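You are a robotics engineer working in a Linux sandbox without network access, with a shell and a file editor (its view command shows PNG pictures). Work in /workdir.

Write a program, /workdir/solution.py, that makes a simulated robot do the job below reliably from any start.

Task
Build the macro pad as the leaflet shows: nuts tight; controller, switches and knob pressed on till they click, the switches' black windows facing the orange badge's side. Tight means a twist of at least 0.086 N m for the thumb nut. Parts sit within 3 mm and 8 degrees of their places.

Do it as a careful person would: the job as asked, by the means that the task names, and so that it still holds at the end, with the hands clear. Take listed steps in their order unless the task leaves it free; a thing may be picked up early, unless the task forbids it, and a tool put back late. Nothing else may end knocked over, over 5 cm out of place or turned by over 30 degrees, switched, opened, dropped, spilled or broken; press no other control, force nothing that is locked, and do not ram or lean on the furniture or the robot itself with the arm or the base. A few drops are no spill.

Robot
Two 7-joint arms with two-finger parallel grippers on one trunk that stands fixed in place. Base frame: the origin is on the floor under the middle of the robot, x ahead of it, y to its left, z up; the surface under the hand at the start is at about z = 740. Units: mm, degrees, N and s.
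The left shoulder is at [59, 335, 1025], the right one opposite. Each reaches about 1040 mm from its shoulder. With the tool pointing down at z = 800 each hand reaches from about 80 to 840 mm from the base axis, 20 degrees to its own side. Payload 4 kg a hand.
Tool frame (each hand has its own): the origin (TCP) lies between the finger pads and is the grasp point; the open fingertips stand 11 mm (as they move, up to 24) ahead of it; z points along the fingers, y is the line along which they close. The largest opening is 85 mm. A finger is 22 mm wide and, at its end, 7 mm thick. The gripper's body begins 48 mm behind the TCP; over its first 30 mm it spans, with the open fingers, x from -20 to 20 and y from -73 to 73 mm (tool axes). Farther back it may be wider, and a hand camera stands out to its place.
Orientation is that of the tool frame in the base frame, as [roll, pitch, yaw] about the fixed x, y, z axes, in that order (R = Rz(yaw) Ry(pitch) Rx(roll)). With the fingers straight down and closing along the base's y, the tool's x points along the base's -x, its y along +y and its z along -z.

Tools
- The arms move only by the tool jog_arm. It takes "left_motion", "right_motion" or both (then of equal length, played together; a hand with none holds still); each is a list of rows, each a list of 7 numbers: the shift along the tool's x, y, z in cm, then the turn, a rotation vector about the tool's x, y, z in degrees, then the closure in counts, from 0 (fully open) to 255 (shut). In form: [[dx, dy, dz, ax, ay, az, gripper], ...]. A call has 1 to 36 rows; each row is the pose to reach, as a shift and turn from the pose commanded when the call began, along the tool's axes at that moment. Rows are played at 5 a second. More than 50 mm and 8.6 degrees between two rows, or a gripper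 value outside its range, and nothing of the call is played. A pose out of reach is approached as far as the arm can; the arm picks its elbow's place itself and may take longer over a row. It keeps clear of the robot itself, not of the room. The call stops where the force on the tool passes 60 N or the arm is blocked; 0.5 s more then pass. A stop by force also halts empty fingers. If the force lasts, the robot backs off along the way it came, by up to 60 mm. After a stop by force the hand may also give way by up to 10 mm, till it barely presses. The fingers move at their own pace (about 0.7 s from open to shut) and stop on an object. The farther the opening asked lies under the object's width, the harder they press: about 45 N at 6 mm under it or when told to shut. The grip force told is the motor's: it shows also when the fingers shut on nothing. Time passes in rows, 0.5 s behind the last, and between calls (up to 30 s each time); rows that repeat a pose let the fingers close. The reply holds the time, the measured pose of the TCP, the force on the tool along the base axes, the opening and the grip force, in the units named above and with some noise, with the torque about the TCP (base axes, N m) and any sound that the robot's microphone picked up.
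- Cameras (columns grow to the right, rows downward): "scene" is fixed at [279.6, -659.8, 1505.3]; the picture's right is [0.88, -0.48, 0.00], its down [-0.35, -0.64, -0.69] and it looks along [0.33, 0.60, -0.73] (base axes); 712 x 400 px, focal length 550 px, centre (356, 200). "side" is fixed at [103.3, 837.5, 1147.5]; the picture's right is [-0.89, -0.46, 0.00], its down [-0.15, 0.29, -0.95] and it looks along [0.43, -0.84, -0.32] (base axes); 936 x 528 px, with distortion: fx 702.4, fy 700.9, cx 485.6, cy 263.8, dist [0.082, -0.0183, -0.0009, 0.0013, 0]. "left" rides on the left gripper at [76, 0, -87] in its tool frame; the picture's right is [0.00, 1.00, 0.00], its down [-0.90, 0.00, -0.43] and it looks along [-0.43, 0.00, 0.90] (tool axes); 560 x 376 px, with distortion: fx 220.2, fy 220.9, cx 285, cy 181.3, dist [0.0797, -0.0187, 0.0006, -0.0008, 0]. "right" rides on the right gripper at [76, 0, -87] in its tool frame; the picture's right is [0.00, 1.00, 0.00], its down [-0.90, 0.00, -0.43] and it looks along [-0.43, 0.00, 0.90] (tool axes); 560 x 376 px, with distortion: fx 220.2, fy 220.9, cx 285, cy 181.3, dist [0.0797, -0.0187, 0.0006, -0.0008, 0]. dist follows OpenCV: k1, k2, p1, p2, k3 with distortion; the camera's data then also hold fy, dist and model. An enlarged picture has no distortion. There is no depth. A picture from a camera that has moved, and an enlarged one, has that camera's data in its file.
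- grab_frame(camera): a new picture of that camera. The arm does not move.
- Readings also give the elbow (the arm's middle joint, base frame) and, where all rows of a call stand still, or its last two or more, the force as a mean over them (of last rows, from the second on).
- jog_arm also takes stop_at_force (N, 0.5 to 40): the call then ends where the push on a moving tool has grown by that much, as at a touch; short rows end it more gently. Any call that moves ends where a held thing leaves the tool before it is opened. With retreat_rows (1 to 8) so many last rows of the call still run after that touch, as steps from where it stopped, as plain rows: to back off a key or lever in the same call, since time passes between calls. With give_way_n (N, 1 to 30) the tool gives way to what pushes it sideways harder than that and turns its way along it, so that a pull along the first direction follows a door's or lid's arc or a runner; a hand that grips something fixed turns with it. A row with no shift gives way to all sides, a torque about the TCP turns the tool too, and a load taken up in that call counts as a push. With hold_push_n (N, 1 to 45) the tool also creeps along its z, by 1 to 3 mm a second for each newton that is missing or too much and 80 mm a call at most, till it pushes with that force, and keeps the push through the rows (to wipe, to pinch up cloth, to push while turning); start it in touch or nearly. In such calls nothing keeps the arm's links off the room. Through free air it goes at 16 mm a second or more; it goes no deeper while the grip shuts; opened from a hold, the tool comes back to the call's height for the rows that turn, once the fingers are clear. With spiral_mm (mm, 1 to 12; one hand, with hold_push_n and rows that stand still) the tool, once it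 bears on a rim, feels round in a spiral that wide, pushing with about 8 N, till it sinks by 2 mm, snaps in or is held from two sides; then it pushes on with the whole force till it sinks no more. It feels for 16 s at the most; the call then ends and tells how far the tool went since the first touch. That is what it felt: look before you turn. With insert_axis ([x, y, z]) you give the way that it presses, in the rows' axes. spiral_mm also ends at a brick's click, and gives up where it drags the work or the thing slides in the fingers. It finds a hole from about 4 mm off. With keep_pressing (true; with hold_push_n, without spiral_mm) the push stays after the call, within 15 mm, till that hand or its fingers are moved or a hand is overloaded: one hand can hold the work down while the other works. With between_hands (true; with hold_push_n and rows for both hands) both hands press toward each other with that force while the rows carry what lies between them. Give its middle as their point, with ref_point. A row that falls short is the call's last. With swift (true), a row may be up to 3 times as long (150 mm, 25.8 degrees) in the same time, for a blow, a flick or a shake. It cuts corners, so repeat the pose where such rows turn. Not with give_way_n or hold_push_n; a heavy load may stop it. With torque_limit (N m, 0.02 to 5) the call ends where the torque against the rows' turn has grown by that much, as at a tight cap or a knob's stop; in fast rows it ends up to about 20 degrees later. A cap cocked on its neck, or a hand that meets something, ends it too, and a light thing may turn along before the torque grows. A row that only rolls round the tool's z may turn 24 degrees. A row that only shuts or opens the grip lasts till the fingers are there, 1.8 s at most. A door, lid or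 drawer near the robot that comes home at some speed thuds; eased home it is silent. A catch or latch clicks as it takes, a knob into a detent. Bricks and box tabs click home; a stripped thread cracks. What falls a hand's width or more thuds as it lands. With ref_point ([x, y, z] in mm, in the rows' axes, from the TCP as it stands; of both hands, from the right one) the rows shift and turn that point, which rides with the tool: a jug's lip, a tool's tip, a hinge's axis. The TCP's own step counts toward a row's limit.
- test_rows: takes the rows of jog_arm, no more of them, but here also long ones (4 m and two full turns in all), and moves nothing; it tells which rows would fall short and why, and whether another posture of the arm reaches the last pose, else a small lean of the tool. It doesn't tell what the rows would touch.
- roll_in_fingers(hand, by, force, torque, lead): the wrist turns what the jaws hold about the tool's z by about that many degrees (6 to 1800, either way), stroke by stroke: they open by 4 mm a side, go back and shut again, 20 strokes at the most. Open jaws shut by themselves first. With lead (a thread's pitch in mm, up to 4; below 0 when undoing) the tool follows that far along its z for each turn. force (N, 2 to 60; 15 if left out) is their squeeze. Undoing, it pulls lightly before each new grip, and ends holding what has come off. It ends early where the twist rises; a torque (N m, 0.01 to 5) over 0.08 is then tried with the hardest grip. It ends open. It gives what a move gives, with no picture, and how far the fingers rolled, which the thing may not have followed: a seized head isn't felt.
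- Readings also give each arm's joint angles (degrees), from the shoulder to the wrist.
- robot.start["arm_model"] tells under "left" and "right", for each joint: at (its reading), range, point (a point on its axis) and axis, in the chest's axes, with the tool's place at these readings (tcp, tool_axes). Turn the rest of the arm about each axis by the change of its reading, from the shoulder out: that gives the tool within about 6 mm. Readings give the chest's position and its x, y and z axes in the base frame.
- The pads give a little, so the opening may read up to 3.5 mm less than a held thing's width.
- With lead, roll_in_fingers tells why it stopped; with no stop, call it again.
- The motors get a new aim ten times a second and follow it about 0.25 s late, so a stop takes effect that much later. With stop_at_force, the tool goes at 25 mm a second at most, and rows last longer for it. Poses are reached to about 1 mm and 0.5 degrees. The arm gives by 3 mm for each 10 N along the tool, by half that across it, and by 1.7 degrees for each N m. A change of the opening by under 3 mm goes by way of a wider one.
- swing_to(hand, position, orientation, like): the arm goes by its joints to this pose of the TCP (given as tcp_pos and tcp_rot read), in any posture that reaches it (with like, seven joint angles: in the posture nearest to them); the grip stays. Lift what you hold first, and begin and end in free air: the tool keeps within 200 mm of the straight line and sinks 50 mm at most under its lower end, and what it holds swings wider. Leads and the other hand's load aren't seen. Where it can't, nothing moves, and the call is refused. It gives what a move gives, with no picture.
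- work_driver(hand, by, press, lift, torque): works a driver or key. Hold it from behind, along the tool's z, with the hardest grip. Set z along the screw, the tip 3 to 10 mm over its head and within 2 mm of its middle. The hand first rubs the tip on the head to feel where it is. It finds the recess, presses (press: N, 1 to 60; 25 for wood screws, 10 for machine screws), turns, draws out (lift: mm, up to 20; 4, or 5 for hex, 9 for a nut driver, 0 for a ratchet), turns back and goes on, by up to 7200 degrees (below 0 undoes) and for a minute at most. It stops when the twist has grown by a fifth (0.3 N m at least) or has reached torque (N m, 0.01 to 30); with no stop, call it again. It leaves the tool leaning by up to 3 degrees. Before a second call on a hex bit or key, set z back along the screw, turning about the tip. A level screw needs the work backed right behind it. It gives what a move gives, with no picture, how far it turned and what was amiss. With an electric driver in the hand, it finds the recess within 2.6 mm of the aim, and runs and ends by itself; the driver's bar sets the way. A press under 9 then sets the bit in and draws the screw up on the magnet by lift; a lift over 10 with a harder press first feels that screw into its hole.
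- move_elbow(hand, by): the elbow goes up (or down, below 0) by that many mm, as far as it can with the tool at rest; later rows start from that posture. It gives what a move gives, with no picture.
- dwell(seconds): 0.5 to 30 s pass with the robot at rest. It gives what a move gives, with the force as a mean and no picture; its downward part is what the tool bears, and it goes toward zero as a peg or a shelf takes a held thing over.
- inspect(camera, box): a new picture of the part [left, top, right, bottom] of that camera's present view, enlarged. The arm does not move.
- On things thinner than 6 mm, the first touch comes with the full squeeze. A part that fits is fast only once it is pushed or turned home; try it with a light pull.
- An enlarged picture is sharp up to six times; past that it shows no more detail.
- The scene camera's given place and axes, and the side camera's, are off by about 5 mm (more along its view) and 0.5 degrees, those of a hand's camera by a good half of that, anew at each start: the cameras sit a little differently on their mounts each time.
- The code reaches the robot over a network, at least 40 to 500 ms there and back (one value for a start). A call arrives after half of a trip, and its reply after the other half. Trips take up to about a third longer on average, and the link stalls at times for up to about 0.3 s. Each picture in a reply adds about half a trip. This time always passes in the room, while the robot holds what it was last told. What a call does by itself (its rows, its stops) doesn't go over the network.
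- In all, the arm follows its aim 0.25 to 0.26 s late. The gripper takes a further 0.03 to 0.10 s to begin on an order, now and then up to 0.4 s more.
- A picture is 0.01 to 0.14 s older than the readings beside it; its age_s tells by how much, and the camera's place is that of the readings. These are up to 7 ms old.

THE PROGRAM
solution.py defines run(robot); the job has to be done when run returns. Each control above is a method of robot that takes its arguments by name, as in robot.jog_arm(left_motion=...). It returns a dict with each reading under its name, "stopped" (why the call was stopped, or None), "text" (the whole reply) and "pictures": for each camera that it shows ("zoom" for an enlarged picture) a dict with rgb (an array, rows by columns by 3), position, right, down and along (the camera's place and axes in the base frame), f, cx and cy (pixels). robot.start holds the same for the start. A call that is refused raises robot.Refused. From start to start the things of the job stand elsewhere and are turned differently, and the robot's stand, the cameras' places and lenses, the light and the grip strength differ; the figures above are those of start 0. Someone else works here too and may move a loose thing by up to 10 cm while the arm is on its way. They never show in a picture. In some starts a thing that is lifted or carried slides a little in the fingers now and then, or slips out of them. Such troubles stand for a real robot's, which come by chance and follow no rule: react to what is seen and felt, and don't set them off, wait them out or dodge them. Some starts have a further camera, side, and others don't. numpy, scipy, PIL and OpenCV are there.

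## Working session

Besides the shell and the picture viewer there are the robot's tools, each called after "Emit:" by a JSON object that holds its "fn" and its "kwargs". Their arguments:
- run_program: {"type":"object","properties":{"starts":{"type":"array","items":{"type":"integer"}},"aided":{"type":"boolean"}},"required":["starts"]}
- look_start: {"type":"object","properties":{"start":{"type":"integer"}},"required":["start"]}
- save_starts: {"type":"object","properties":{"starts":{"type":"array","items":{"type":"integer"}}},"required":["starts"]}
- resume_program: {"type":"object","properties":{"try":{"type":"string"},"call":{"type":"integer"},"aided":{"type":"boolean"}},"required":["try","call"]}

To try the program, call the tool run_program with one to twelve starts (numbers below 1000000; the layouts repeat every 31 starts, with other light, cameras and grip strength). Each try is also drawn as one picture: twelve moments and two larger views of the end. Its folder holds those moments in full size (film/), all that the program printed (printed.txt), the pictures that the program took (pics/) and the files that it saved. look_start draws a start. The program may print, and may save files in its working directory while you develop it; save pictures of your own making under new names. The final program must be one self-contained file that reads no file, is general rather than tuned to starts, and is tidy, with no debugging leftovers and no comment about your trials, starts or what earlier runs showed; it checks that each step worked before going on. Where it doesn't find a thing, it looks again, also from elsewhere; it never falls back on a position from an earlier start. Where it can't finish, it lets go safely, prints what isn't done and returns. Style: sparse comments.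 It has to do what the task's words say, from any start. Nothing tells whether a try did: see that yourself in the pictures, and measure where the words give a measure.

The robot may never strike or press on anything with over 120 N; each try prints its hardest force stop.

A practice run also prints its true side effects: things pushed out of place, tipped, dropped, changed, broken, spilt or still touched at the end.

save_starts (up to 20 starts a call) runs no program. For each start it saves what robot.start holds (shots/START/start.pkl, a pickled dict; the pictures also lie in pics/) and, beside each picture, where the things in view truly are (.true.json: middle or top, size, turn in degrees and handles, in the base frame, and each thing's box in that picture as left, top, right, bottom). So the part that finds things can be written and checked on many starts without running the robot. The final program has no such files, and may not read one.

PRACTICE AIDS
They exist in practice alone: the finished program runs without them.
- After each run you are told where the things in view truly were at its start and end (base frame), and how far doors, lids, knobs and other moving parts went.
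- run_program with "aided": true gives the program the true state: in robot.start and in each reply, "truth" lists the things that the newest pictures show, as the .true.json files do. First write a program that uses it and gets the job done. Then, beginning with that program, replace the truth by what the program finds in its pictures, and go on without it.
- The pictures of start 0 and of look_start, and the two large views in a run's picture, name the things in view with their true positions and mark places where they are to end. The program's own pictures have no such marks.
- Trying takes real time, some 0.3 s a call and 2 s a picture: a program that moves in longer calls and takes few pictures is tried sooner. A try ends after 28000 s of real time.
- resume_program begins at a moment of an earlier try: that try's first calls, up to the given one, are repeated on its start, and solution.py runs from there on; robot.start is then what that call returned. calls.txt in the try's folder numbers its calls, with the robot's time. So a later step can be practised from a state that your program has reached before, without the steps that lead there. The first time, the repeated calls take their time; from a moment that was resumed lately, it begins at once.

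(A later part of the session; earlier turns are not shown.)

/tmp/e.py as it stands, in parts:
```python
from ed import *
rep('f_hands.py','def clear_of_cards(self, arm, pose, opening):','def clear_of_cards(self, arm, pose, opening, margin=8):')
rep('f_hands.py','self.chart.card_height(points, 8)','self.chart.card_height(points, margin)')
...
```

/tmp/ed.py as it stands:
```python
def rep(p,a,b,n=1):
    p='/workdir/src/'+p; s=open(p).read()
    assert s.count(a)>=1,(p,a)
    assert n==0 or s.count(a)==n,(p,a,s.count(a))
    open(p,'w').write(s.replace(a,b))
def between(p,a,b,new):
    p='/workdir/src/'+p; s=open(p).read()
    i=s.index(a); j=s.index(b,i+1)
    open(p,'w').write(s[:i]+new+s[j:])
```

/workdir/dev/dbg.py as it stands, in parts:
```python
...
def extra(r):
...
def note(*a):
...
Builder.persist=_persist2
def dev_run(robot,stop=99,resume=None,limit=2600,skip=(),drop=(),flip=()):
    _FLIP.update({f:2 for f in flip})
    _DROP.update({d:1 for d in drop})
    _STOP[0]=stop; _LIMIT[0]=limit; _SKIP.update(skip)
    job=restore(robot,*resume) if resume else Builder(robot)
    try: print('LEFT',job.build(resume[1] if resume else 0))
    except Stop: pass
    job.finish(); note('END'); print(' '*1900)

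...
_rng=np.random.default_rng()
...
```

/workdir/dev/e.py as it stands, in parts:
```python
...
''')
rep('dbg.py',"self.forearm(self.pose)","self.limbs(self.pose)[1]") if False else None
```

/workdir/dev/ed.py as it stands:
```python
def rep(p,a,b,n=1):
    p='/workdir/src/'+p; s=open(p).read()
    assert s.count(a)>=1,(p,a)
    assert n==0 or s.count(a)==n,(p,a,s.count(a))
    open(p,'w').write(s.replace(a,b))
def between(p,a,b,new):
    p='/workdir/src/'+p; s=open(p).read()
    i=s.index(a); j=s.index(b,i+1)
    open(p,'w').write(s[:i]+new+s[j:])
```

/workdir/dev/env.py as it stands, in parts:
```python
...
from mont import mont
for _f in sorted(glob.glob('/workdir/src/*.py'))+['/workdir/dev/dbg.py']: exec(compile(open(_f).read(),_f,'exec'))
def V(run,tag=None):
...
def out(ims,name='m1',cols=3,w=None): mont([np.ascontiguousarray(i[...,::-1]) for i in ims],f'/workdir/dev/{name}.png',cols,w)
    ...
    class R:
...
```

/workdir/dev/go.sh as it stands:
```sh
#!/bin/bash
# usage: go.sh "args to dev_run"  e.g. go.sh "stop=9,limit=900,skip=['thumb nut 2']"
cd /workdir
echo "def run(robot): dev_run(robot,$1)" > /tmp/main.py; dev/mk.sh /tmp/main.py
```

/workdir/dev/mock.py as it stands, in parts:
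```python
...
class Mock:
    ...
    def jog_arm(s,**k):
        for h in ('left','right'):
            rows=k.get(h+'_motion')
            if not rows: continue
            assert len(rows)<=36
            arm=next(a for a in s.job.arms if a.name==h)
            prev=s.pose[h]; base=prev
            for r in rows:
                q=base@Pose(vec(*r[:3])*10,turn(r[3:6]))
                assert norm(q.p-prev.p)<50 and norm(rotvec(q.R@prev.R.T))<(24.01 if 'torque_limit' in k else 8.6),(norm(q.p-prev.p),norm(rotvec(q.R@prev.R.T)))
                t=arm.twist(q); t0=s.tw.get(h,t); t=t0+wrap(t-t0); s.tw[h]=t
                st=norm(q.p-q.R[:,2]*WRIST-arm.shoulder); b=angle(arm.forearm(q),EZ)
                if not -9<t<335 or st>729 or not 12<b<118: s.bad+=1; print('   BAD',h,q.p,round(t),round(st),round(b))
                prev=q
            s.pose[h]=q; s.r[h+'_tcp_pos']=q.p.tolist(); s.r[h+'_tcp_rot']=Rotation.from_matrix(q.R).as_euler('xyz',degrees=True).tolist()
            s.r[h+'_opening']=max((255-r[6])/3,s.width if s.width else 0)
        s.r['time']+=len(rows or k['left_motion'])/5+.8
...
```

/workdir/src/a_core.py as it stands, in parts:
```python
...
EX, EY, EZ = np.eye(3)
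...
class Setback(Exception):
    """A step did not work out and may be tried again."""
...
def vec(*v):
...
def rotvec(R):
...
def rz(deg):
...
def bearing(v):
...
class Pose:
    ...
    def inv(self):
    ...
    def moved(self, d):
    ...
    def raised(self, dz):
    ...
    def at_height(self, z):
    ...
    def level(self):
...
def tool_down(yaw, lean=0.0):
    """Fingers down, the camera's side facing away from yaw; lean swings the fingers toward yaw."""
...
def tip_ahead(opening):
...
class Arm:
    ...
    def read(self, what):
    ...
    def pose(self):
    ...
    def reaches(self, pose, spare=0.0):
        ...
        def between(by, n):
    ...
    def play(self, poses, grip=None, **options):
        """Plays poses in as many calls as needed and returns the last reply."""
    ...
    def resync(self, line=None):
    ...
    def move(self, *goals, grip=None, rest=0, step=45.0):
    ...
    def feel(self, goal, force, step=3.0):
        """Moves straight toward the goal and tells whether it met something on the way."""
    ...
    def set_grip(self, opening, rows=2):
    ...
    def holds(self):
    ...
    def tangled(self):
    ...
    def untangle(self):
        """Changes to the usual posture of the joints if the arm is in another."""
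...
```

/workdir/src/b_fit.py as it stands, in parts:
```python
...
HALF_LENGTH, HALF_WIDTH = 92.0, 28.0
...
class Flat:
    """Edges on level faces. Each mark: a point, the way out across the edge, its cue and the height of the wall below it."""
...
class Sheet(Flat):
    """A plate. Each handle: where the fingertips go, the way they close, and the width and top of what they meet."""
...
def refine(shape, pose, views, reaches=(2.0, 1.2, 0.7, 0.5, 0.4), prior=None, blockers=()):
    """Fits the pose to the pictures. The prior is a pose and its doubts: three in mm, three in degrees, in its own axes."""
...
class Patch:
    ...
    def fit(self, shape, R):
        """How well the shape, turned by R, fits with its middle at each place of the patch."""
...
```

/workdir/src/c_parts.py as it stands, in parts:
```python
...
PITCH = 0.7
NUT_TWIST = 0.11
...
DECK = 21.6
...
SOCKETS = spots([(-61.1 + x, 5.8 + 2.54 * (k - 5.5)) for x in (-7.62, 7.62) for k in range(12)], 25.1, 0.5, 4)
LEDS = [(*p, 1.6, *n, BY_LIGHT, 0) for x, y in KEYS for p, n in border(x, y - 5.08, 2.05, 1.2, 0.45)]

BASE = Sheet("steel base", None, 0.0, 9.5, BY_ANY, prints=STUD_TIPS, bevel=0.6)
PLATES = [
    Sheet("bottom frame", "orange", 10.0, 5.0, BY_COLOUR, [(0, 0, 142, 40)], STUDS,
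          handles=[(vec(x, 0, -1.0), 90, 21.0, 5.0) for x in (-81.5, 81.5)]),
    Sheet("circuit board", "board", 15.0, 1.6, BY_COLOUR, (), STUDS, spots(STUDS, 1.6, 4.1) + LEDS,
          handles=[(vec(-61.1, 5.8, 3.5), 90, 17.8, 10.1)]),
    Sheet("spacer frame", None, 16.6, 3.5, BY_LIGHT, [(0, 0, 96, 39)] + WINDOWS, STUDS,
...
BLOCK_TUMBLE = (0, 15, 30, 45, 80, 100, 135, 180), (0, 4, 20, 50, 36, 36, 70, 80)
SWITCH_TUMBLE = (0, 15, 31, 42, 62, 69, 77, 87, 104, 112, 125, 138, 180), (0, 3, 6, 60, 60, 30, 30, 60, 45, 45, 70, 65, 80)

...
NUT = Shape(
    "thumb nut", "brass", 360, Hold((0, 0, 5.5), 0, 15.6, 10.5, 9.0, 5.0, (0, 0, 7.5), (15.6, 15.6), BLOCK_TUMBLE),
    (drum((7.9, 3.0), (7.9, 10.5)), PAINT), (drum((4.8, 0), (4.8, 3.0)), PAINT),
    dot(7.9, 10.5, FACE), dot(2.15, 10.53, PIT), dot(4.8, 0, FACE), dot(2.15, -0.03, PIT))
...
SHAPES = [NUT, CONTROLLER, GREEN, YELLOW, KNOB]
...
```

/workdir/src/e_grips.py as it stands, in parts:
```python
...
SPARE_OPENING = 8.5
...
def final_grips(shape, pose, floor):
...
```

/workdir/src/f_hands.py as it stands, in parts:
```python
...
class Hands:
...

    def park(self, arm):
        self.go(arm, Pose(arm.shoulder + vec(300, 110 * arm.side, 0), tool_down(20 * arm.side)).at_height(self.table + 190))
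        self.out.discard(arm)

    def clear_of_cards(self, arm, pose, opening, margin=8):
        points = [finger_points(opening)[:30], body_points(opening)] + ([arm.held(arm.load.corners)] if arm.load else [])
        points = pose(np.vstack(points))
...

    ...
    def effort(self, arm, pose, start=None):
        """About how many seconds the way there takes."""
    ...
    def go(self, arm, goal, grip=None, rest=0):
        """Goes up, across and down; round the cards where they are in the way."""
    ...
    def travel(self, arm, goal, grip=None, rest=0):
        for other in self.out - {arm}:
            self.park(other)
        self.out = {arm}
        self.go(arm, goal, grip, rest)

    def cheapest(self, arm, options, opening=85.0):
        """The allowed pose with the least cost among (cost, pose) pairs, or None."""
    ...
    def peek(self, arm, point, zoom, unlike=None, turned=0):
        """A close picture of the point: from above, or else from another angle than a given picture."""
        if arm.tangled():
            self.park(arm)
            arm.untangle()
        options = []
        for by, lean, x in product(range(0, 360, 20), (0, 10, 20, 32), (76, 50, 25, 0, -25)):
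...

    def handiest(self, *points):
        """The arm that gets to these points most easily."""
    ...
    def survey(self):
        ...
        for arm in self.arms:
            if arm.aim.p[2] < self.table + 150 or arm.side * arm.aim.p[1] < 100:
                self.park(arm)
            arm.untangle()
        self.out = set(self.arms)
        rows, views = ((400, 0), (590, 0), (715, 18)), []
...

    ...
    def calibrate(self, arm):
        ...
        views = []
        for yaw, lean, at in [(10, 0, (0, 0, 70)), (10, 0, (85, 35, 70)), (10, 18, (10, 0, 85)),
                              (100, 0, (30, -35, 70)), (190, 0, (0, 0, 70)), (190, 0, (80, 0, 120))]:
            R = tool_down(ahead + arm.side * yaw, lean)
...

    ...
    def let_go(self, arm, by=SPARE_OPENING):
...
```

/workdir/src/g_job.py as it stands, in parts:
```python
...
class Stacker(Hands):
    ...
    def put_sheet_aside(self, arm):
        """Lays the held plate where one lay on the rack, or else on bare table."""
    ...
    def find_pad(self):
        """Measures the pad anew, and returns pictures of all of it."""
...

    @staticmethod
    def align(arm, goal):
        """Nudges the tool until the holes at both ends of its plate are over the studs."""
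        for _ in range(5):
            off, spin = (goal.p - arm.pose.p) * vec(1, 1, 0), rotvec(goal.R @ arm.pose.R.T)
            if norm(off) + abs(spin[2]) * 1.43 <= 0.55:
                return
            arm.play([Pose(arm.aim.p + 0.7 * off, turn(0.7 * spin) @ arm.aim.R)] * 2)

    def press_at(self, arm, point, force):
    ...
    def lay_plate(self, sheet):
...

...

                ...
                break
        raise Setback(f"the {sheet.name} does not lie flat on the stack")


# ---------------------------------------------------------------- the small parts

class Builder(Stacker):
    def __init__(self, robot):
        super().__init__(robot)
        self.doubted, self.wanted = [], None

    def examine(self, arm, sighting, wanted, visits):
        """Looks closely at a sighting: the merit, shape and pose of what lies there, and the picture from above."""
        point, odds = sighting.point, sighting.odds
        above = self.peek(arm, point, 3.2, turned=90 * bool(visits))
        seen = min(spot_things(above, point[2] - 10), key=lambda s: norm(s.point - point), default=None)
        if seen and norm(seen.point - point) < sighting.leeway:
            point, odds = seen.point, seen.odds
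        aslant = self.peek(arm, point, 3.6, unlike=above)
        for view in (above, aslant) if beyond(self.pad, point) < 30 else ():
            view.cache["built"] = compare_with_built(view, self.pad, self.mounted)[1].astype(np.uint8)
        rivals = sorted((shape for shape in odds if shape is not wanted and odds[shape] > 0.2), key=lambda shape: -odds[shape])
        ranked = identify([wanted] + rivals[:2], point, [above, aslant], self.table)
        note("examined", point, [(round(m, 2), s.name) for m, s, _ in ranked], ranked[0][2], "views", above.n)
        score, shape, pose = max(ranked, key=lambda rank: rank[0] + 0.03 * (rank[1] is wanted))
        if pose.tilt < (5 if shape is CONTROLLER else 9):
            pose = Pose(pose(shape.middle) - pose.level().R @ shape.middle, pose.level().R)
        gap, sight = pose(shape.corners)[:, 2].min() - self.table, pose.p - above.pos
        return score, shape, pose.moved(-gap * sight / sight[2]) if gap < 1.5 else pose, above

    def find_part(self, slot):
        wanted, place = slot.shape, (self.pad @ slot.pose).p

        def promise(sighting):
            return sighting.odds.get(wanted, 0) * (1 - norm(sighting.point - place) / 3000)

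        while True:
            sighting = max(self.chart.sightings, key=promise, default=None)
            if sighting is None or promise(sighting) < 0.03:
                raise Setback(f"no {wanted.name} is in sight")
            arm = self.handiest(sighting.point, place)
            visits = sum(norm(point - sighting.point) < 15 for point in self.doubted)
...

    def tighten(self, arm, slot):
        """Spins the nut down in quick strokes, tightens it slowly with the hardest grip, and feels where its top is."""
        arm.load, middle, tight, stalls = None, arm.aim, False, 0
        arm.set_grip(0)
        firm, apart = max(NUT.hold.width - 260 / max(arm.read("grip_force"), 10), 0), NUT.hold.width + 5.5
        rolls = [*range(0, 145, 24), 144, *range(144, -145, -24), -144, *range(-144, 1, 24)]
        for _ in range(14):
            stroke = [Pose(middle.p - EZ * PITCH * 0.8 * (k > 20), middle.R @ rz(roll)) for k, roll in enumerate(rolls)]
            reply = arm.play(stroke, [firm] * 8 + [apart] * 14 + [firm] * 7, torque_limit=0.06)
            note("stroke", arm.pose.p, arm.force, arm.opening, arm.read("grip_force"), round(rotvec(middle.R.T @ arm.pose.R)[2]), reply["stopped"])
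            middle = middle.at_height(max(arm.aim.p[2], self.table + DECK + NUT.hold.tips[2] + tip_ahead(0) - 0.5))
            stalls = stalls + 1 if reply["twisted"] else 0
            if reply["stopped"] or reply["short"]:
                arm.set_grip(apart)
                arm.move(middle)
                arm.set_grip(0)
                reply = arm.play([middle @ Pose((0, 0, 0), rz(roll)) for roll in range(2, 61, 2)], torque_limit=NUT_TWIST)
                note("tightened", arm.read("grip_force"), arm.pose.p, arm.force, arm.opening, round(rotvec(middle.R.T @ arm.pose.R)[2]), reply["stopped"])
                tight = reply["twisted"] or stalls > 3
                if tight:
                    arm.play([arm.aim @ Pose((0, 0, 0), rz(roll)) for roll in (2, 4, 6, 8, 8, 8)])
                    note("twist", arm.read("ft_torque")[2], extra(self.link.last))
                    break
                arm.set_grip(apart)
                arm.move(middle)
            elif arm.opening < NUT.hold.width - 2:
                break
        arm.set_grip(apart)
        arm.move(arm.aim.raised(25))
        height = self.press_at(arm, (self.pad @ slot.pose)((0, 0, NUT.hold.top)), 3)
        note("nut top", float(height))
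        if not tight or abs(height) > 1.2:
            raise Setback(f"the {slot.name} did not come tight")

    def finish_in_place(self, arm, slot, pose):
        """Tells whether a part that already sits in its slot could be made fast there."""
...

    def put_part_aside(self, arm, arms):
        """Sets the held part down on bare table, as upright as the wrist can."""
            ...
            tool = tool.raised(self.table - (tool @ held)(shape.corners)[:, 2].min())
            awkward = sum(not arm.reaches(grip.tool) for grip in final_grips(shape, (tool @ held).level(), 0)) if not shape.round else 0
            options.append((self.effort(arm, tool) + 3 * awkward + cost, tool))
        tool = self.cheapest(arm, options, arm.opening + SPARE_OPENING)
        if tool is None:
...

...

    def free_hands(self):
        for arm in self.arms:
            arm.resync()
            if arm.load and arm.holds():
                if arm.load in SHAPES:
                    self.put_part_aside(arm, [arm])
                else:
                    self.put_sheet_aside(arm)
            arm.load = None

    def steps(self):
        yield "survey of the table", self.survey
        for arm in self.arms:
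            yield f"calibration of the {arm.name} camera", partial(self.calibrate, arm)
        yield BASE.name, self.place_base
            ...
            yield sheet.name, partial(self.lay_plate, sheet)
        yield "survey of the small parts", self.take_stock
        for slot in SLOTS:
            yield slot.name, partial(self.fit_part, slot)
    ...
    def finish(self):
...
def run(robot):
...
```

```bash
cd /workdir/dev && sed -i 's/self.forearm(self.pose)/self.limbs(self.pose)[1]/' dbg.py && sed -i 's/arm.forearm(q)/arm.limbs(q)[1]/' mock.py && cat >> e.py <<'E'
between('f_hands.py','    def park(self, arm):','    def clear_of_cards','''    def home(self, arm):
        return Pose(arm.shoulder + vec(300, 110 * arm.side, 0), tool_down(20 * arm.side)).at_height(self.table + 190)

    def park(self, arm):
        """Takes the hand to its resting place, and the joints back to their usual posture."""
        try:
            self.go(arm, self.home(arm))
        except Setback:
            for _ in range(math.ceil((self.table + 170 - arm.pose.p[2]) / 45)):
                arm.play([arm.aim.raised(45)])
            arm.swing_to(self.home(arm))
        if arm.tangled():
            arm.swing_to(self.home(arm))
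        self.out.discard(arm)

''')
rep('f_hands.py','''        for other in self.out - {arm}:
            self.park(other)
''','''        for other in self.out if arm.tangled() else self.out - {arm}:
            self.park(other)
''') if False else None
rep('f_hands.py','''        for other in self.out - {arm}:
            self.park(other)
''','''        for other in self.arms:
            if arm.tangled() if other is arm else other in self.out:
                self.park(other)
''')
rep('f_hands.py','''        if arm.tangled():
            self.park(arm)
            arm.untangle()
''','')
rep('f_hands.py','''            if arm.aim.p[2] < self.table + 150 or arm.side * arm.aim.p[1] < 100:
                self.park(arm)
            arm.untangle()
''','''            if arm.aim.p[2] < self.table + 150 or arm.side * arm.aim.p[1] < 100 or arm.tangled():
                self.park(arm)
''')
rep('f_hands.py','''(10, 0, (85, 35, 70)), (10, 18, (10, 0, 85)),
                              (100, 0, (30, -35, 70)), (190, 0, (0, 0, 70)), (190, 0, (80, 0, 120))]:''','''(10, 0, (85, 35, 70)), (100, 0, (30, -35, 70)),
                              (190, 18, (10, 0, 85)), (190, 0, (0, 0, 70)), (190, 0, (80, 0, 120))]:''')
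# --- tumbling
rep('c_parts.py','SWITCH_TUMBLE = (0, 15, 31, 42, 62, 69, 77, 87, 104, 112, 125, 138, 180), (0, 3, 6, 60, 60, 30, 30, 60, 45, 45, 70, 65, 80)',
 'SWITCH_TUMBLE = (2, 9, 18, 25, 31, 42, 66, 74, 87, 104, 114, 130, 180), (0, 35, 35, 8, 8, 55, 55, 44, 55, 36, 36, 66, 80)')
rep('g_job.py','''            awkward = sum(not arm.reaches(grip.tool) for grip in final_grips(shape, (tool @ held).level(), 0)) if not shape.round else 0
            options.append((self.effort(arm, tool) + 3 * awkward + cost, tool))
''','''            options.append((self.effort(arm, tool) + self.awkwardness(arm, shape, tool @ held) + cost, tool))
''')
rep('g_job.py','''    def put_part_aside(self, arm, arms):''','''    @staticmethod
    def awkwardness(arm, shape, pose):
        """What it costs that the arm lacks good ways to take a part that lies so."""
        if pose.tilt > 50:
            ways = [Pose(pose.p + EZ * 20, tool_down(bearing(pose.R[:, 2]) + way, lean)) for way, lean in ((180, 32), (0, -45))]
            return 20 * (not arm.reaches(ways[0])) + 3 * (not arm.reaches(ways[1]))
        return 0 if shape.round else 3 * sum(not arm.reaches(grip.tool) for grip in final_grips(shape, pose.level(), 0))

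    def put_part_aside(self, arm, arms):''')
# --- nut strokes
between('g_job.py','    def tighten(self, arm, slot):','        arm.set_grip(apart)\n        arm.move(arm.aim.raised(25))','''    def tighten(self, arm, slot):
        """Spins the nut down in quick strokes, tightens it slowly with the hardest grip, and feels where its top is.

        The open fingers turn back above the nut, clear of its neighbour and of the knob's shaft."""
        arm.load, middle, tight, stalls = None, arm.aim, False, 0
        arm.set_grip(0)
        firm, apart = max(NUT.hold.width - 260 / max(arm.read("grip_force"), 10), 0), NUT.hold.width + 5.5
        stroke = [(roll, 0, firm) for roll in (*range(0, 145, 24), 144)] + [(144, 0, apart)]
        stroke += [(roll, 10, apart) for roll in (*range(144, -145, -24), -144)] + [(-144, -0.8 * PITCH, apart)] * 2
        stroke += [(roll, -0.8 * PITCH, firm) for roll in range(-144, 1, 24)]

        def turn_back():
            arm.set_grip(apart)
            arm.move(arm.aim.raised(10), middle.raised(10), middle)

        for _ in range(14):
            poses = [Pose(middle.p + EZ * lift, middle.R @ rz(roll)) for roll, lift, _ in stroke]
            reply = arm.play(poses, [opening for _, _, opening in stroke], torque_limit=0.06)
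            note("stroke", arm.pose.p, arm.force, arm.opening, arm.read("grip_force"), round(rotvec(middle.R.T @ arm.pose.R)[2]), reply["stopped"])
            middle = middle.at_height(max(min(arm.aim.p[2], middle.p[2]), self.table + DECK + NUT.hold.tips[2] + tip_ahead(0) - 0.5))
            stalls = stalls + 1 if reply["twisted"] else 0
            if reply["stopped"] or reply["short"]:
                turn_back()
                arm.set_grip(0)
                reply = arm.play([middle @ Pose((0, 0, 0), rz(roll)) for roll in range(2, 61, 2)], torque_limit=NUT_TWIST)
                note("tightened", arm.read("grip_force"), arm.pose.p, arm.force, arm.opening, round(rotvec(middle.R.T @ arm.pose.R)[2]), reply["stopped"])
                tight = reply["twisted"] or stalls > 3
                if tight:
                    arm.play([arm.aim @ Pose((0, 0, 0), rz(roll)) for roll in (2, 4, 6, 8, 8, 8)])
                    note("twist", arm.read("ft_torque")[2], extra(self.link.last))
                    break
                turn_back()
            elif arm.opening < NUT.hold.width - 2:
                break
''')
# --- squaring
rep('c_parts.py','''BASE = Sheet(''','''BOARD_MARKS = Flat([(x, y, z + 15, *rest) for x, y, z, *rest in LEDS] + SOCKETS)

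BASE = Sheet(''')
rep('g_job.py','''        raise Setback(f"the {sheet.name} does not lie flat on the stack")
''','''        raise Setback(f"the {sheet.name} does not lie flat on the stack")

    def board_offset(self):
        """How far the circuit board lies off under the outermost cut-outs of the switch plate."""
        views = self.find_pad()
        top = self.pad.raised(PLATES[-1].seat)
        top = refine(PLATES[-1], top, views, (1.5, 0.8, 0.5), (top, (2, 2, 0.1, 0.1, 0.1, 1)))[0].level().at_height(self.table)
        starts = [top @ Pose((x, y, 0)) for x, y in product((0, -0.9, 0.9), repeat=2)]
        board, score = max((refine(BOARD_MARKS, q, views, (0.8, 0.5), (q, (1, 1, 0.05, 0.02, 0.02, 0.5))) for q in starts), key=lambda fit: fit[1])
        note("board", top.inv() @ board, score, "studs", top.inv() @ self.pad)
        ends = np.array([(-45, 0, 0), (45, 0, 0)])
        return (top.inv() @ board)(ends) - ends

    def reach_beside(self, places, tips, opening):
        """Lowers the fingers at the first of these places round the pad that is free; returns the arm, or None."""
        for place in places:
            point = self.pad(place) + EZ * (tips + tip_ahead(opening))
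            arm = self.handiest(point)
            tool = self.cheapest(arm, [(self.effort(arm, q), q) for way in (0, 180) for q in [Pose(point, tool_down(self.pad.yaw + way))]], opening)
            if tool:
                self.travel(arm, tool.at_height(tool.p[2] - tips + 30), opening, rest=1)
                if not arm.feel(tool, 3.5, 4):
                    return arm
                arm.move(arm.aim.raised(20))
        return None

    def push_plates(self, ends):
        """Pushes the plates lengthwise until they all bear on the studs."""
        arm = self.reach_beside([(end * (HALF_LENGTH + 16), 0, 0) for end in ends], 11.5, 0)
        if arm:
            start = arm.aim
            way = self.pad.R[:, 0] * np.sign((self.pad.p - start.p) @ self.pad.R[:, 0])
            met = arm.feel(start.moved(way * 8), 3, 1)
            note("pushed", met, self.pad.inv()(arm.pose.p), arm.force)
            arm.move(start, start.raised(20))

    def pinch_plates(self, end):
        """Brings the long edges of the plates flush with the base's near one end."""
        arm = self.reach_beside([(end * x, 0, 0) for x in (55, 30, 75)], 4, 2 * HALF_WIDTH + SPARE_OPENING)
        if arm:
            arm.set_grip(2 * HALF_WIDTH - 4, 3)
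            note("pinched", arm.opening, arm.read("grip_force"), arm.force)
            self.let_go(arm)

    def square_stack(self):
        self.board_offset()
        ends = [1, -1] if _rng.random() < .5 else [-1, 1]
        for act in _rng.permutation(2):
            if act: self.push_plates(ends)
            else: self.pinch_plates(1); self.board_offset(); self.pinch_plates(-1)
            self.board_offset()
        self.push_plates(ends[::-1]); self.board_offset()
''')
rep('g_job.py','''        yield "survey of the small parts", self.take_stock
''','''        yield "squaring of the stack", self.square_stack
        yield "survey of the small parts", self.take_stock
''')
# --- letting go as a last resort
between('g_job.py','    def free_hands(self):','    def steps(self):','''    def free_hands(self):
        """Puts down whatever is held: in a good place if it can, or else where the hand is."""
        for arm in self.arms:
            arm.resync()
            if arm.load and arm.holds():
                try:
                    self.put_part_aside(arm, [arm]) if arm.load in SHAPES else self.put_sheet_aside(arm)
                except Setback:
                    if arm.holds():
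                        arm.feel(arm.aim.at_height(self.table), 2.5, 4.5)
                        self.let_go(arm)
            arm.load = None

''')
E
python3 e.py && cat >> dbg.py <<'E'

def tangle_test(job):
    for arm in job.arms[::-1]:
        s=arm.side
        job.travel(arm,Pose((558,364*s,900),tool_down(207*s)),40)
        q=Pose((527,347*s,890),tool_down(170*s,-39))
        arm.move(q); note('TANGLE',arm.read('joint angles'),arm.reaches(q))
        try:
            job.travel(arm,Pose((500,50*s,830),tool_down(20*s,-30)))
        except Setback as e: note('TANGLE trouble',e)
        note('TANGLE after',arm.read('joint angles'),arm.pose)
E
python3 - <<'E'
s=open('/workdir/dev/dbg.py').read()
s=s.replace("def dev_run(robot,stop=99,resume=None,limit=2600,skip=(),drop=(),flip=()):","def dev_run(robot,stop=99,resume=None,limit=2600,skip=(),drop=(),flip=(),after=None):")
s=s.replace("    job.finish(); note('END')","    if after: after(job)\n    job.finish(); note('END')")
open('/workdir/dev/dbg.py','w').write(s)
E
cat mock.py; cd ..; sed -n '/def survey/,/def bare_spot/p' src/f_hands.py | head -8
```

```text
import sys,os
os.chdir('/tmp')
exec(open('/workdir/dev/env.py').read())
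from truth import truth
class Mock:
    class Refused(Exception): pass
    def __init__(s,n):
        s.start=pickle.load(open(f'/workdir/shots/{n%31}/start.pkl','rb')); s.r={k:v for k,v in s.start.items() if k!='pictures'}
        s.pose={h:Pose(s.r[h+'_tcp_pos'],Rotation.from_euler('xyz',s.r[h+'_tcp_rot'],degrees=True).as_matrix()) for h in('left','right')}
        s.r['right_joint angles']=s.r['left_joint angles']=[0,30,0,90,0,70,17]; s.width=0; s.job=None; s.tw={}; s.bad=0
    def jog_arm(s,**k):
        for h in ('left','right'):
            rows=k.get(h+'_motion')
            if not rows: continue
            assert len(rows)<=36
            arm=next(a for a in s.job.arms if a.name==h)
            prev=s.pose[h]; base=prev
            for r in rows:
                q=base@Pose(vec(*r[:3])*10,turn(r[3:6]))
                assert norm(q.p-prev.p)<50 and norm(rotvec(q.R@prev.R.T))<(24.01 if 'torque_limit' in k else 8.6),(norm(q.p-prev.p),norm(rotvec(q.R@prev.R.T)))
                t=arm.twist(q); t0=s.tw.get(h,t); t=t0+wrap(t-t0); s.tw[h]=t
                st=norm(q.p-q.R[:,2]*WRIST-arm.shoulder); b=angle(arm.limbs(q)[1],EZ)
                if not -9<t<335 or st>729 or not 12<b<118: s.bad+=1; print('   BAD',h,q.p,round(t),round(st),round(b))
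                prev=q
            s.pose[h]=q; s.r[h+'_tcp_pos']=q.p.tolist(); s.r[h+'_tcp_rot']=Rotation.from_matrix(q.R).as_euler('xyz',degrees=True).tolist()
            s.r[h+'_opening']=max((255-r[6])/3,s.width if s.width else 0)
        s.r['time']+=len(rows or k['left_motion'])/5+.8
        return {**s.r,'stopped':'x' if k.get('stop_at_force') in(3,) or k.get('torque_limit')==NUT_TWIST or ('torque_limit' in k and np.random.rand()<.3) else None,'text':'heard: snap' if k.get('stop_at_force')==8 else 'the torque grew' if k.get('torque_limit')==NUT_TWIST else ''}
    def inspect(s,camera,box):
        s.r['time']+=2
        z=560/(box[2]-box[0]); return {'text':'','pictures':{'zoom':dict(rgb=np.full((376,560,3),128,np.uint8),f=220*z,cx=(285-box[0])*z,cy=(181-box[1])*z)}}
    def roll_in_fingers(s,**k): return {**s.r,'stopped':'x','text':'torque asked','fingers rolled':2100}
def trial(n,vs,small=True):
    m=Mock(n); job=Builder(m); m.job=job; T=truth(n)
    job.chart=Chart(740,vs); job.table=740.
    true={}
    for sh in PLATES+[BASE]:
        t=next(t for t in T if sh.name in t['name']); R=rz(t['yaw'])
        if t['tilt']: R=R@turn([0,t['tilt']*(1 if R[0,0]>0 else -1),0])
        true[sh]=Pose((*t['centre'][:2],t['foot_top_z'][0]+(8.5 if t['tilt'] else 0)),R)
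    def measure(arm,sheet,guess):
        print('   guess err',sheet.name,guess.p-true[sheet].p,wrap(guess.yaw-true[sheet].yaw,180)); return true[sheet],job.view_along(arm,sheet,true[sheet])
    job.measure=measure
    take=job.take
    def take2(arm,thing,pose,grip): m.width=grip.width; take(arm,thing,pose,grip)
    job.take=take2
    let=job.let_go
    def let2(arm,*a):
        if arm.load in true: q=(arm.pose@arm.held).level(); true[arm.load]=q.at_height(752 if q.p[2]>743 else 740)
        else: last[0]=(arm.pose@arm.held)
        m.width=0; let(arm,*a)
    job.let_go=let2; last=[None]
    globals()['refine']=lambda shape,pose,*a,**k:(pose,1. if pose.tilt<.1 and abs(pose.p[2]-740-getattr(shape,'seat',0))<.1 else .9)
    job.survey=lambda:None
    job.place_base()
    for sh in PLATES: job.lay_plate(sh)
    rng=np.random.default_rng(n)
    def find_part(slot):
        sh=slot.shape
        if last[0] is None:
            R=rz(rng.uniform(0,360))@turn([rng.choice([0,0,0,20,30,72,110,119,140]) if sh.folds==4 else 0,0,0])@rz(90*rng.integers(4))
            p=Pose((rng.uniform(340,760),rng.uniform(-420,265),0),R)
            while beyond(job.pad,p.p+EZ*740)<25 or job.chart.card_height(p.p,25)>0: p=Pose((rng.uniform(340,830),rng.uniform(-420,265),0),R)
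        else:
            p=last[0]
            if p.tilt<35: p=p.level()
        p=p.raised(740-p(sh.corners)[:,2].min()); last[0]=None
        print('  part',sh.name,p)
        arm=job.handiest(p.p,(job.pad@slot.pose).p); a=job.peek(arm,p.p,3.2); job.peek(arm,p.p,3.6,unlike=a); return arm,p,a
    job.find_part=find_part; job.feel_for_hole=lambda *a:None; job.press_at=lambda *a:0
    for slot in SLOTS if small else (): last[0]=None; job.fit_part(slot); m.width=0
    job.finish(); print('RESULT',n,'time',m.r['time'],'bad',m.bad)
_refine=refine
keys=[int(a) for a in sys.argv[1:]]
for n,vs in surveys(keys).items():
    refine=_refine
    try: trial(n,vs)
    except Exception: traceback.print_exc()
    def survey(self):
        """Both hands sweep the table with their cameras."""
        for arm in self.arms:
            if arm.aim.p[2] < self.table + 150 or arm.side * arm.aim.p[1] < 100 or arm.tangled():
                self.park(arm)
        self.out = set(self.arms)
        rows, views = ((400, 0), (590, 0), (715, 18)), []
        for (x, lean), ys in [(row, (340, -110)) for row in rows] + [(row, (110, -340)) for row in rows[::-1]]:
```

```bash
cd /workdir/dev && cat > e.py <<'E'
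from ed import *
between('f_hands.py','    def home(self, arm):','    def clear_of_cards','''    def park(self, arm):
        """Takes the hand to its resting place, and the joints back to their usual posture."""
        home = Pose(arm.shoulder + vec(300, 110 * arm.side, 0), tool_down(20 * arm.side)).at_height(self.table + 190)
        if not arm.tangled():
            self.go(arm, home)
        if arm.tangled():
            for _ in range(math.ceil((home.p[2] - arm.pose.p[2]) / 45)):
                arm.play([arm.aim.raised(45)])
            arm.swing_to(home)
        self.out.discard(arm)

''')
between('g_job.py','    def finish(self):','def run(robot)','''    def finish(self):
        for action in (self.free_hands, *(partial(self.park, arm) for arm in self.arms)):
            for _ in range(3):
                try:
                    action()
                    break
                except Setback as trouble:
                    print(f"While clearing the hands: {trouble}")


''')
E
python3 e.py; python3 mock.py 5 9 2>&1 | grep -v "^\[" | grep -E "BAD|RESULT|Trace|Error|Setback" | head -20; cd ..; dev/go.sh "limit=900,stop=9,after=tangle_test"
```

```text
RESULT 5 time 1099.8000000000025 bad 0
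RESULT 9 time 1259.6000000000029 bad 0
```

Emit:
{"fn": "run_program", "kwargs": {"starts": [9,0,6,8]}}

```text
start 9: the program ran to its end; ended at 334 s after 204 calls; force stops 0; side effects: none; picture: runs/029_start9/film.png
truly, at the start (base frame, mm): steel base middle [479.0, -60.0, 754.0], turned 152.0 degrees; bottom frame middle [658.0, 272.0, 754.0], turned -83.0 degrees; pad circuit board middle [574.0, 261.0, 762.0], turned -83.0 degrees; spacer frame middle [489.0, 250.0, 754.0], turned -83.0 degrees; switch plate middle [742.0, 283.0, 753.0], turned -83.0 degrees; thumb nut middle [752.0, -299.0, 749.0], turned 104.0 degrees; thumb nut middle [683.0, 136.0, 745.0], turned 130.0 degrees; thumb nut middle [790.0, -304.0, 747.0], turned -11.0 degrees; thumb nut middle [680.0, -273.0, 749.0], turned -114.0 degrees; plug-in controller middle [669.0, -31.0, 746.0], turned 99.0 degrees; pad switch middle [544.0, -372.0, 748.0], turned 54.0 degrees; pad switch middle [670.0, -76.0, 747.0], turned 11.0 degrees; pad switch middle [466.0, 75.0, 747.0], turned -80.0 degrees; pad switch middle [496.0, -220.0, 747.0], turned 18.0 degrees; pad switch middle [806.0, -347.0, 748.0], turned -69.0 degrees; pad switch middle [471.0, -155.0, 747.0], turned 7.0 degrees
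truly, at the end (base frame, mm): steel base middle [479.0, -60.0, 754.0], turned 152.0 degrees; bottom frame middle [478.0, -60.0, 752.0], turned 152.0 degrees; pad circuit board middle [478.0, -60.0, 765.0], turned 152.0 degrees; spacer frame middle [478.0, -60.0, 758.0], turned 152.0 degrees; switch plate middle [478.0, -60.0, 761.0], turned 152.0 degrees; thumb nut middle [752.0, -299.0, 749.0], turned 104.0 degrees; thumb nut middle [683.0, 136.0, 745.0], turned 130.0 degrees; thumb nut middle [790.0, -304.0, 747.0], turned -11.0 degrees; thumb nut middle [680.0, -273.0, 749.0], turned -114.0 degrees; plug-in controller middle [669.0, -31.0, 746.0], turned 99.0 degrees; pad switch middle [544.0, -372.0, 748.0], turned 54.0 degrees; pad switch middle [670.0, -76.0, 747.0], turned 11.0 degrees; pad switch middle [466.0, 75.0, 747.0], turned -80.0 degrees; pad switch middle [496.0, -220.0, 747.0], turned 18.0 degrees; pad switch middle [806.0, -347.0, 748.0], turned -69.0 degrees; pad switch middle [471.0, -155.0, 747.0], turned 7.0 degrees
 pushed False [-102.      0.04   36.4 ] [ 1.1 -2.1  0.4]
[189 282s] pad <[ 0.57 -0.02  0.15] tilt 0.0 yaw -0.2> 0.89
[189 282s] board <[ 0.15 -0.11 -0.  ] tilt 0.0 yaw 0.1> 0.94 studs <[-0.43 -0.33  0.  ] tilt 0.0 yaw 0.1>
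[192 291s] TANGLE [-37.1, 25.4, -34.4, 133.6, -8.4, -12.7, 29.0] False
[195 303s] TANGLE after [9.7, 60.2, -27.0, 62.2, 1.4, 81.8, 131.4] <[496.6 -49.8 829. ] tilt 149.9 yaw -19.5>
[199 315s] TANGLE [-25.4, 22.7, -18.6, 134.2, 24.1, -13.8, -4.8] False
[202 330s] TANGLE after [9.4, 60.1, -27.0, 61.9, 1.4, 82.0, 131.5] <[499.9  52.3 831.2] tilt 150.1 yaw 20.4>
[204 334s] END

start 0: the program ran to its end; ended at 387 s after 203 calls; force stops 0; side effects: none; picture: runs/029_start0/film.png
truly, at the start (base frame, mm): steel base middle [543.0, 10.0, 754.0], turned -90.0 degrees; bottom frame middle [635.0, 303.0, 754.0], turned -78.0 degrees; pad circuit board middle [552.0, 285.0, 762.0], turned -78.0 degrees; spacer frame middle [469.0, 267.0, 754.0], turned -78.0 degrees; switch plate middle [718.0, 320.0, 753.0], turned -78.0 degrees; thumb nut middle [451.0, 21.0, 745.0], turned 120.0 degrees; thumb nut middle [390.0, -246.0, 745.0], turned 106.0 degrees; thumb nut middle [669.0, -313.0, 750.0], turned -146.0 degrees; thumb nut middle [344.0, -45.0, 745.0], turned 126.0 degrees; plug-in controller middle [626.0, -178.0, 750.0], turned 85.0 degrees; pad switch middle [630.0, -39.0, 747.0], turned -107.0 degrees; pad switch middle [640.0, 101.0, 747.0], turned -43.0 degrees; pad switch middle [706.0, -302.0, 751.0], turned 165.0 degrees; pad switch middle [537.0, -279.0, 755.0], turned 64.0 degrees; pad switch middle [476.0, -29.0, 747.0], turned 90.0 degrees; pad switch middle [670.0, -357.0, 747.0], turned 162.0 degrees
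truly, at the end (base frame, mm): steel base middle [543.0, 10.0, 754.0], turned -90.0 degrees; bottom frame middle [543.0, 10.0, 752.0], turned -90.0 degrees; pad circuit board middle [543.0, 10.0, 765.0], turned -90.0 degrees; spacer frame middle [543.0, 10.0, 758.0], turned -90.0 degrees; switch plate middle [543.0, 10.0, 761.0], turned -90.0 degrees; thumb nut middle [451.0, 21.0, 745.0], turned 120.0 degrees; thumb nut middle [390.0, -246.0, 745.0], turned 106.0 degrees; thumb nut middle [669.0, -313.0, 750.0], turned -146.0 degrees; thumb nut middle [344.0, -45.0, 745.0], turned 126.0 degrees; plug-in controller middle [626.0, -178.0, 750.0], turned 85.0 degrees; pad switch middle [630.0, -39.0, 747.0], turned -107.0 degrees; pad switch middle [640.0, 101.0, 747.0], turned -43.0 degrees; pad switch middle [706.0, -302.0, 751.0], turned 165.0 degrees; pad switch middle [537.0, -279.0, 755.0], turned 64.0 degrees; pad switch middle [476.0, -29.0, 747.0], turned 90.0 degrees; pad switch middle [670.0, -357.0, 747.0], turned 162.0 degrees
80 317s] pushed False [102.15  -0.24  36.1 ] [ 0.2 -3.  -0.1]
[187 326s] pad <[-0.62  0.18  0.08] tilt 0.0 yaw 0.1> 0.89
[187 326s] board <[ 0.11  0.08 -0.  ] tilt 0.0 yaw 0.1> 0.95 studs <[0.39 0.17 0.  ] tilt 0.0 yaw 0.1>
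[191 339s] TANGLE [-27.7, 23.2, -21.8, 134.2, 18.7, -13.4, 0.6] False
[194 355s] TANGLE after [9.8, 60.6, -26.6, 61.1, 1.5, 82.2, 131.7] <[502.3 -51.  827.6] tilt 150.3 yaw -19.9>
[198 368s] TANGLE [-34.5, 24.5, -30.3, 133.9, 3.3, -12.6, 17.0] False
[201 381s] TANGLE after [10.0, 60.6, -27.0, 61.2, 1.4, 82.5, 131.4] <[498.4  48.2 829.8] tilt 149.9 yaw 19.3>
[203 387s] END

start 6: the program ran to its end; ended at 354 s after 210 calls; force stops 0; side effects: none; picture: runs/029_start6/film.png
truly, at the start (base frame, mm): steel base middle [425.0, 126.0, 754.0], turned -86.0 degrees; bottom frame middle [700.0, 249.0, 754.0], turned -72.0 degrees; pad circuit board middle [619.0, 223.0, 762.0], turned -72.0 degrees; spacer frame middle [538.0, 197.0, 754.0], turned -72.0 degrees; switch plate middle [781.0, 275.0, 753.0], turned -72.0 degrees; thumb nut middle [561.0, -330.0, 745.0], turned -82.0 degrees; thumb nut middle [697.0, -57.0, 745.0], turned 153.0 degrees; thumb nut middle [367.0, -225.0, 745.0], turned 78.0 degrees; thumb nut middle [553.0, 41.0, 745.0], turned 48.0 degrees; plug-in controller middle [646.0, 17.0, 746.0], turned -153.0 degrees; pad switch middle [655.0, -46.0, 747.0], turned -38.0 degrees; pad switch middle [501.0, 71.0, 747.0], turned 109.0 degrees; pad switch middle [643.0, 89.0, 747.0], turned 120.0 degrees; pad switch middle [374.0, -174.0, 747.0], turned -68.0 degrees; pad switch middle [746.0, -327.0, 748.0], turned -23.0 degrees; pad switch middle [483.0, -5.0, 747.0], turned 89.0 degrees
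truly, at the end (base frame, mm): steel base middle [425.0, 126.0, 754.0], turned -86.0 degrees; bottom frame middle [425.0, 126.0, 752.0], turned -86.0 degrees; pad circuit board middle [425.0, 126.0, 765.0], turned -86.0 degrees; spacer frame middle [425.0, 126.0, 758.0], turned -86.0 degrees; switch plate middle [425.0, 126.0, 761.0], turned -86.0 degrees; thumb nut middle [561.0, -330.0, 745.0], turned -82.0 degrees; thumb nut middle [697.0, -57.0, 745.0], turned 153.0 degrees; thumb nut middle [367.0, -225.0, 745.0], turned 78.0 degrees; thumb nut middle [553.0, 41.0, 745.0], turned 48.0 degrees; plug-in controller middle [646.0, 17.0, 746.0], turned -153.0 degrees; pad switch middle [655.0, -46.0, 747.0], turned -38.0 degrees; pad switch middle [501.0, 71.0, 747.0], turned 109.0 degrees; pad switch middle [643.0, 89.0, 747.0], turned 120.0 degrees; pad switch middle [374.0, -174.0, 747.0], turned -68.0 degrees; pad switch middle [746.0, -327.0, 748.0], turned -23.0 degrees; pad switch middle [483.0, -5.0, 747.0], turned 89.0 degrees
7 286s] pushed True [102.25   0.02  36.  ] [ 0.4 -1.   0.2]
[194 294s] pad <[-0.58 -0.03  0.21] tilt 0.0 yaw 0.0> 0.85
[194 294s] board <[ 0.01 -0.11  0.  ] tilt 0.0 yaw 0.1> 0.94 studs <[0.44 0.06 0.  ] tilt 0.0 yaw 0.0>
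[198 306s] TANGLE [-27.8, 23.1, -22.2, 133.9, 17.4, -13.1, 1.9] False
[201 320s] TANGLE after [9.8, 60.6, -26.7, 61.1, 1.1, 82.7, 131.8] <[499.5 -50.4 830.2] tilt 149.7 yaw -19.4>
[205 332s] TANGLE [-21.0, 21.8, -12.9, 134.1, 34.1, -14.7, -15.2] False
[208 349s] TANGLE after [10.0, 60.2, -26.3, 61.5, 0.8, 82.3, 131.9] <[499.6  50.2 830.8] tilt 150.0 yaw 19.7>
[210 354s] END

start 8: the program ran to its end; ended at 327 s after 211 calls; force stops 0; side effects: none; picture: runs/029_start8/film.png
truly, at the start (base frame, mm): steel base middle [467.0, 23.0, 754.0], turned 179.0 degrees; bottom frame middle [650.0, 346.0, 754.0], turned -82.0 degrees; pad circuit board middle [566.0, 334.0, 762.0], turned -82.0 degrees; spacer frame middle [482.0, 323.0, 754.0], turned -82.0 degrees; switch plate middle [734.0, 357.0, 753.0], turned -82.0 degrees; thumb nut middle [690.0, 43.0, 745.0], turned -4.0 degrees; thumb nut middle [409.0, -246.0, 745.0], turned 133.0 degrees; thumb nut middle [786.0, 13.0, 745.0], turned -46.0 degrees; thumb nut middle [613.0, 82.0, 745.0], turned -173.0 degrees; plug-in controller middle [739.0, -42.0, 746.0], turned -154.0 degrees; pad switch middle [492.0, -62.0, 747.0], turned 107.0 degrees; pad switch middle [673.0, -216.0, 752.0], turned 88.0 degrees; pad switch middle [599.0, 118.0, 747.0], turned -35.0 degrees; pad switch middle [679.0, -185.0, 751.0], turned -12.0 degrees; pad switch middle [626.0, -71.0, 755.0], turned -87.0 degrees; pad switch middle [489.0, -291.0, 748.0], turned -36.0 degrees
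truly, at the end (base frame, mm): steel base middle [467.0, 23.0, 754.0], turned 179.0 degrees; bottom frame middle [466.0, 23.0, 752.0], turned 179.0 degrees; pad circuit board middle [466.0, 23.0, 765.0], turned 179.0 degrees; spacer frame middle [466.0, 23.0, 758.0], turned 179.0 degrees; switch plate middle [466.0, 23.0, 761.0], turned 179.0 degrees; thumb nut middle [690.0, 43.0, 745.0], turned -4.0 degrees; thumb nut middle [409.0, -246.0, 745.0], turned 133.0 degrees; thumb nut middle [786.0, 13.0, 745.0], turned -46.0 degrees; thumb nut middle [613.0, 82.0, 745.0], turned -173.0 degrees; plug-in controller middle [739.0, -42.0, 746.0], turned -154.0 degrees; pad switch middle [442.0, -121.0, 748.0], turned 124.0 degrees; pad switch middle [673.0, -216.0, 752.0], turned 88.0 degrees; pad switch middle [599.0, 118.0, 747.0], turned -35.0 degrees; pad switch middle [679.0, -185.0, 751.0], turned -12.0 degrees; pad switch middle [626.0, -71.0, 755.0], turned -87.0 degrees; pad switch middle [489.0, -291.0, 748.0], turned -36.0 degrees
s] pushed True [-102.22    0.19   35.6 ] [ 1.7  0.1 -0.3]
[195 272s] pad <[ 0.45  0.12 -0.01] tilt 0.0 yaw 0.1> 0.9
[195 272s] board <[ 0.16 -0.06 -0.  ] tilt 0.0 yaw 0.2> 0.92 studs <[-0.44 -0.13  0.  ] tilt 0.0 yaw 0.1>
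[199 284s] TANGLE [-30.4, 23.5, -25.5, 134.2, 10.5, -13.1, 9.4] False
[202 298s] TANGLE after [9.6, 60.3, -26.9, 61.9, 1.4, 81.9, 131.6] <[498.6 -51.4 829.2] tilt 150.1 yaw -19.8>
[206 311s] TANGLE [-39.4, 26.1, -37.1, 134.1, -12.3, -13.3, 33.5] False
[209 322s] TANGLE after [10.4, 60.2, -26.4, 61.5, 0.8, 82.4, 131.6] <[496.9  47.  831.4] tilt 149.9 yaw 19.3>
[211 327s] END
```

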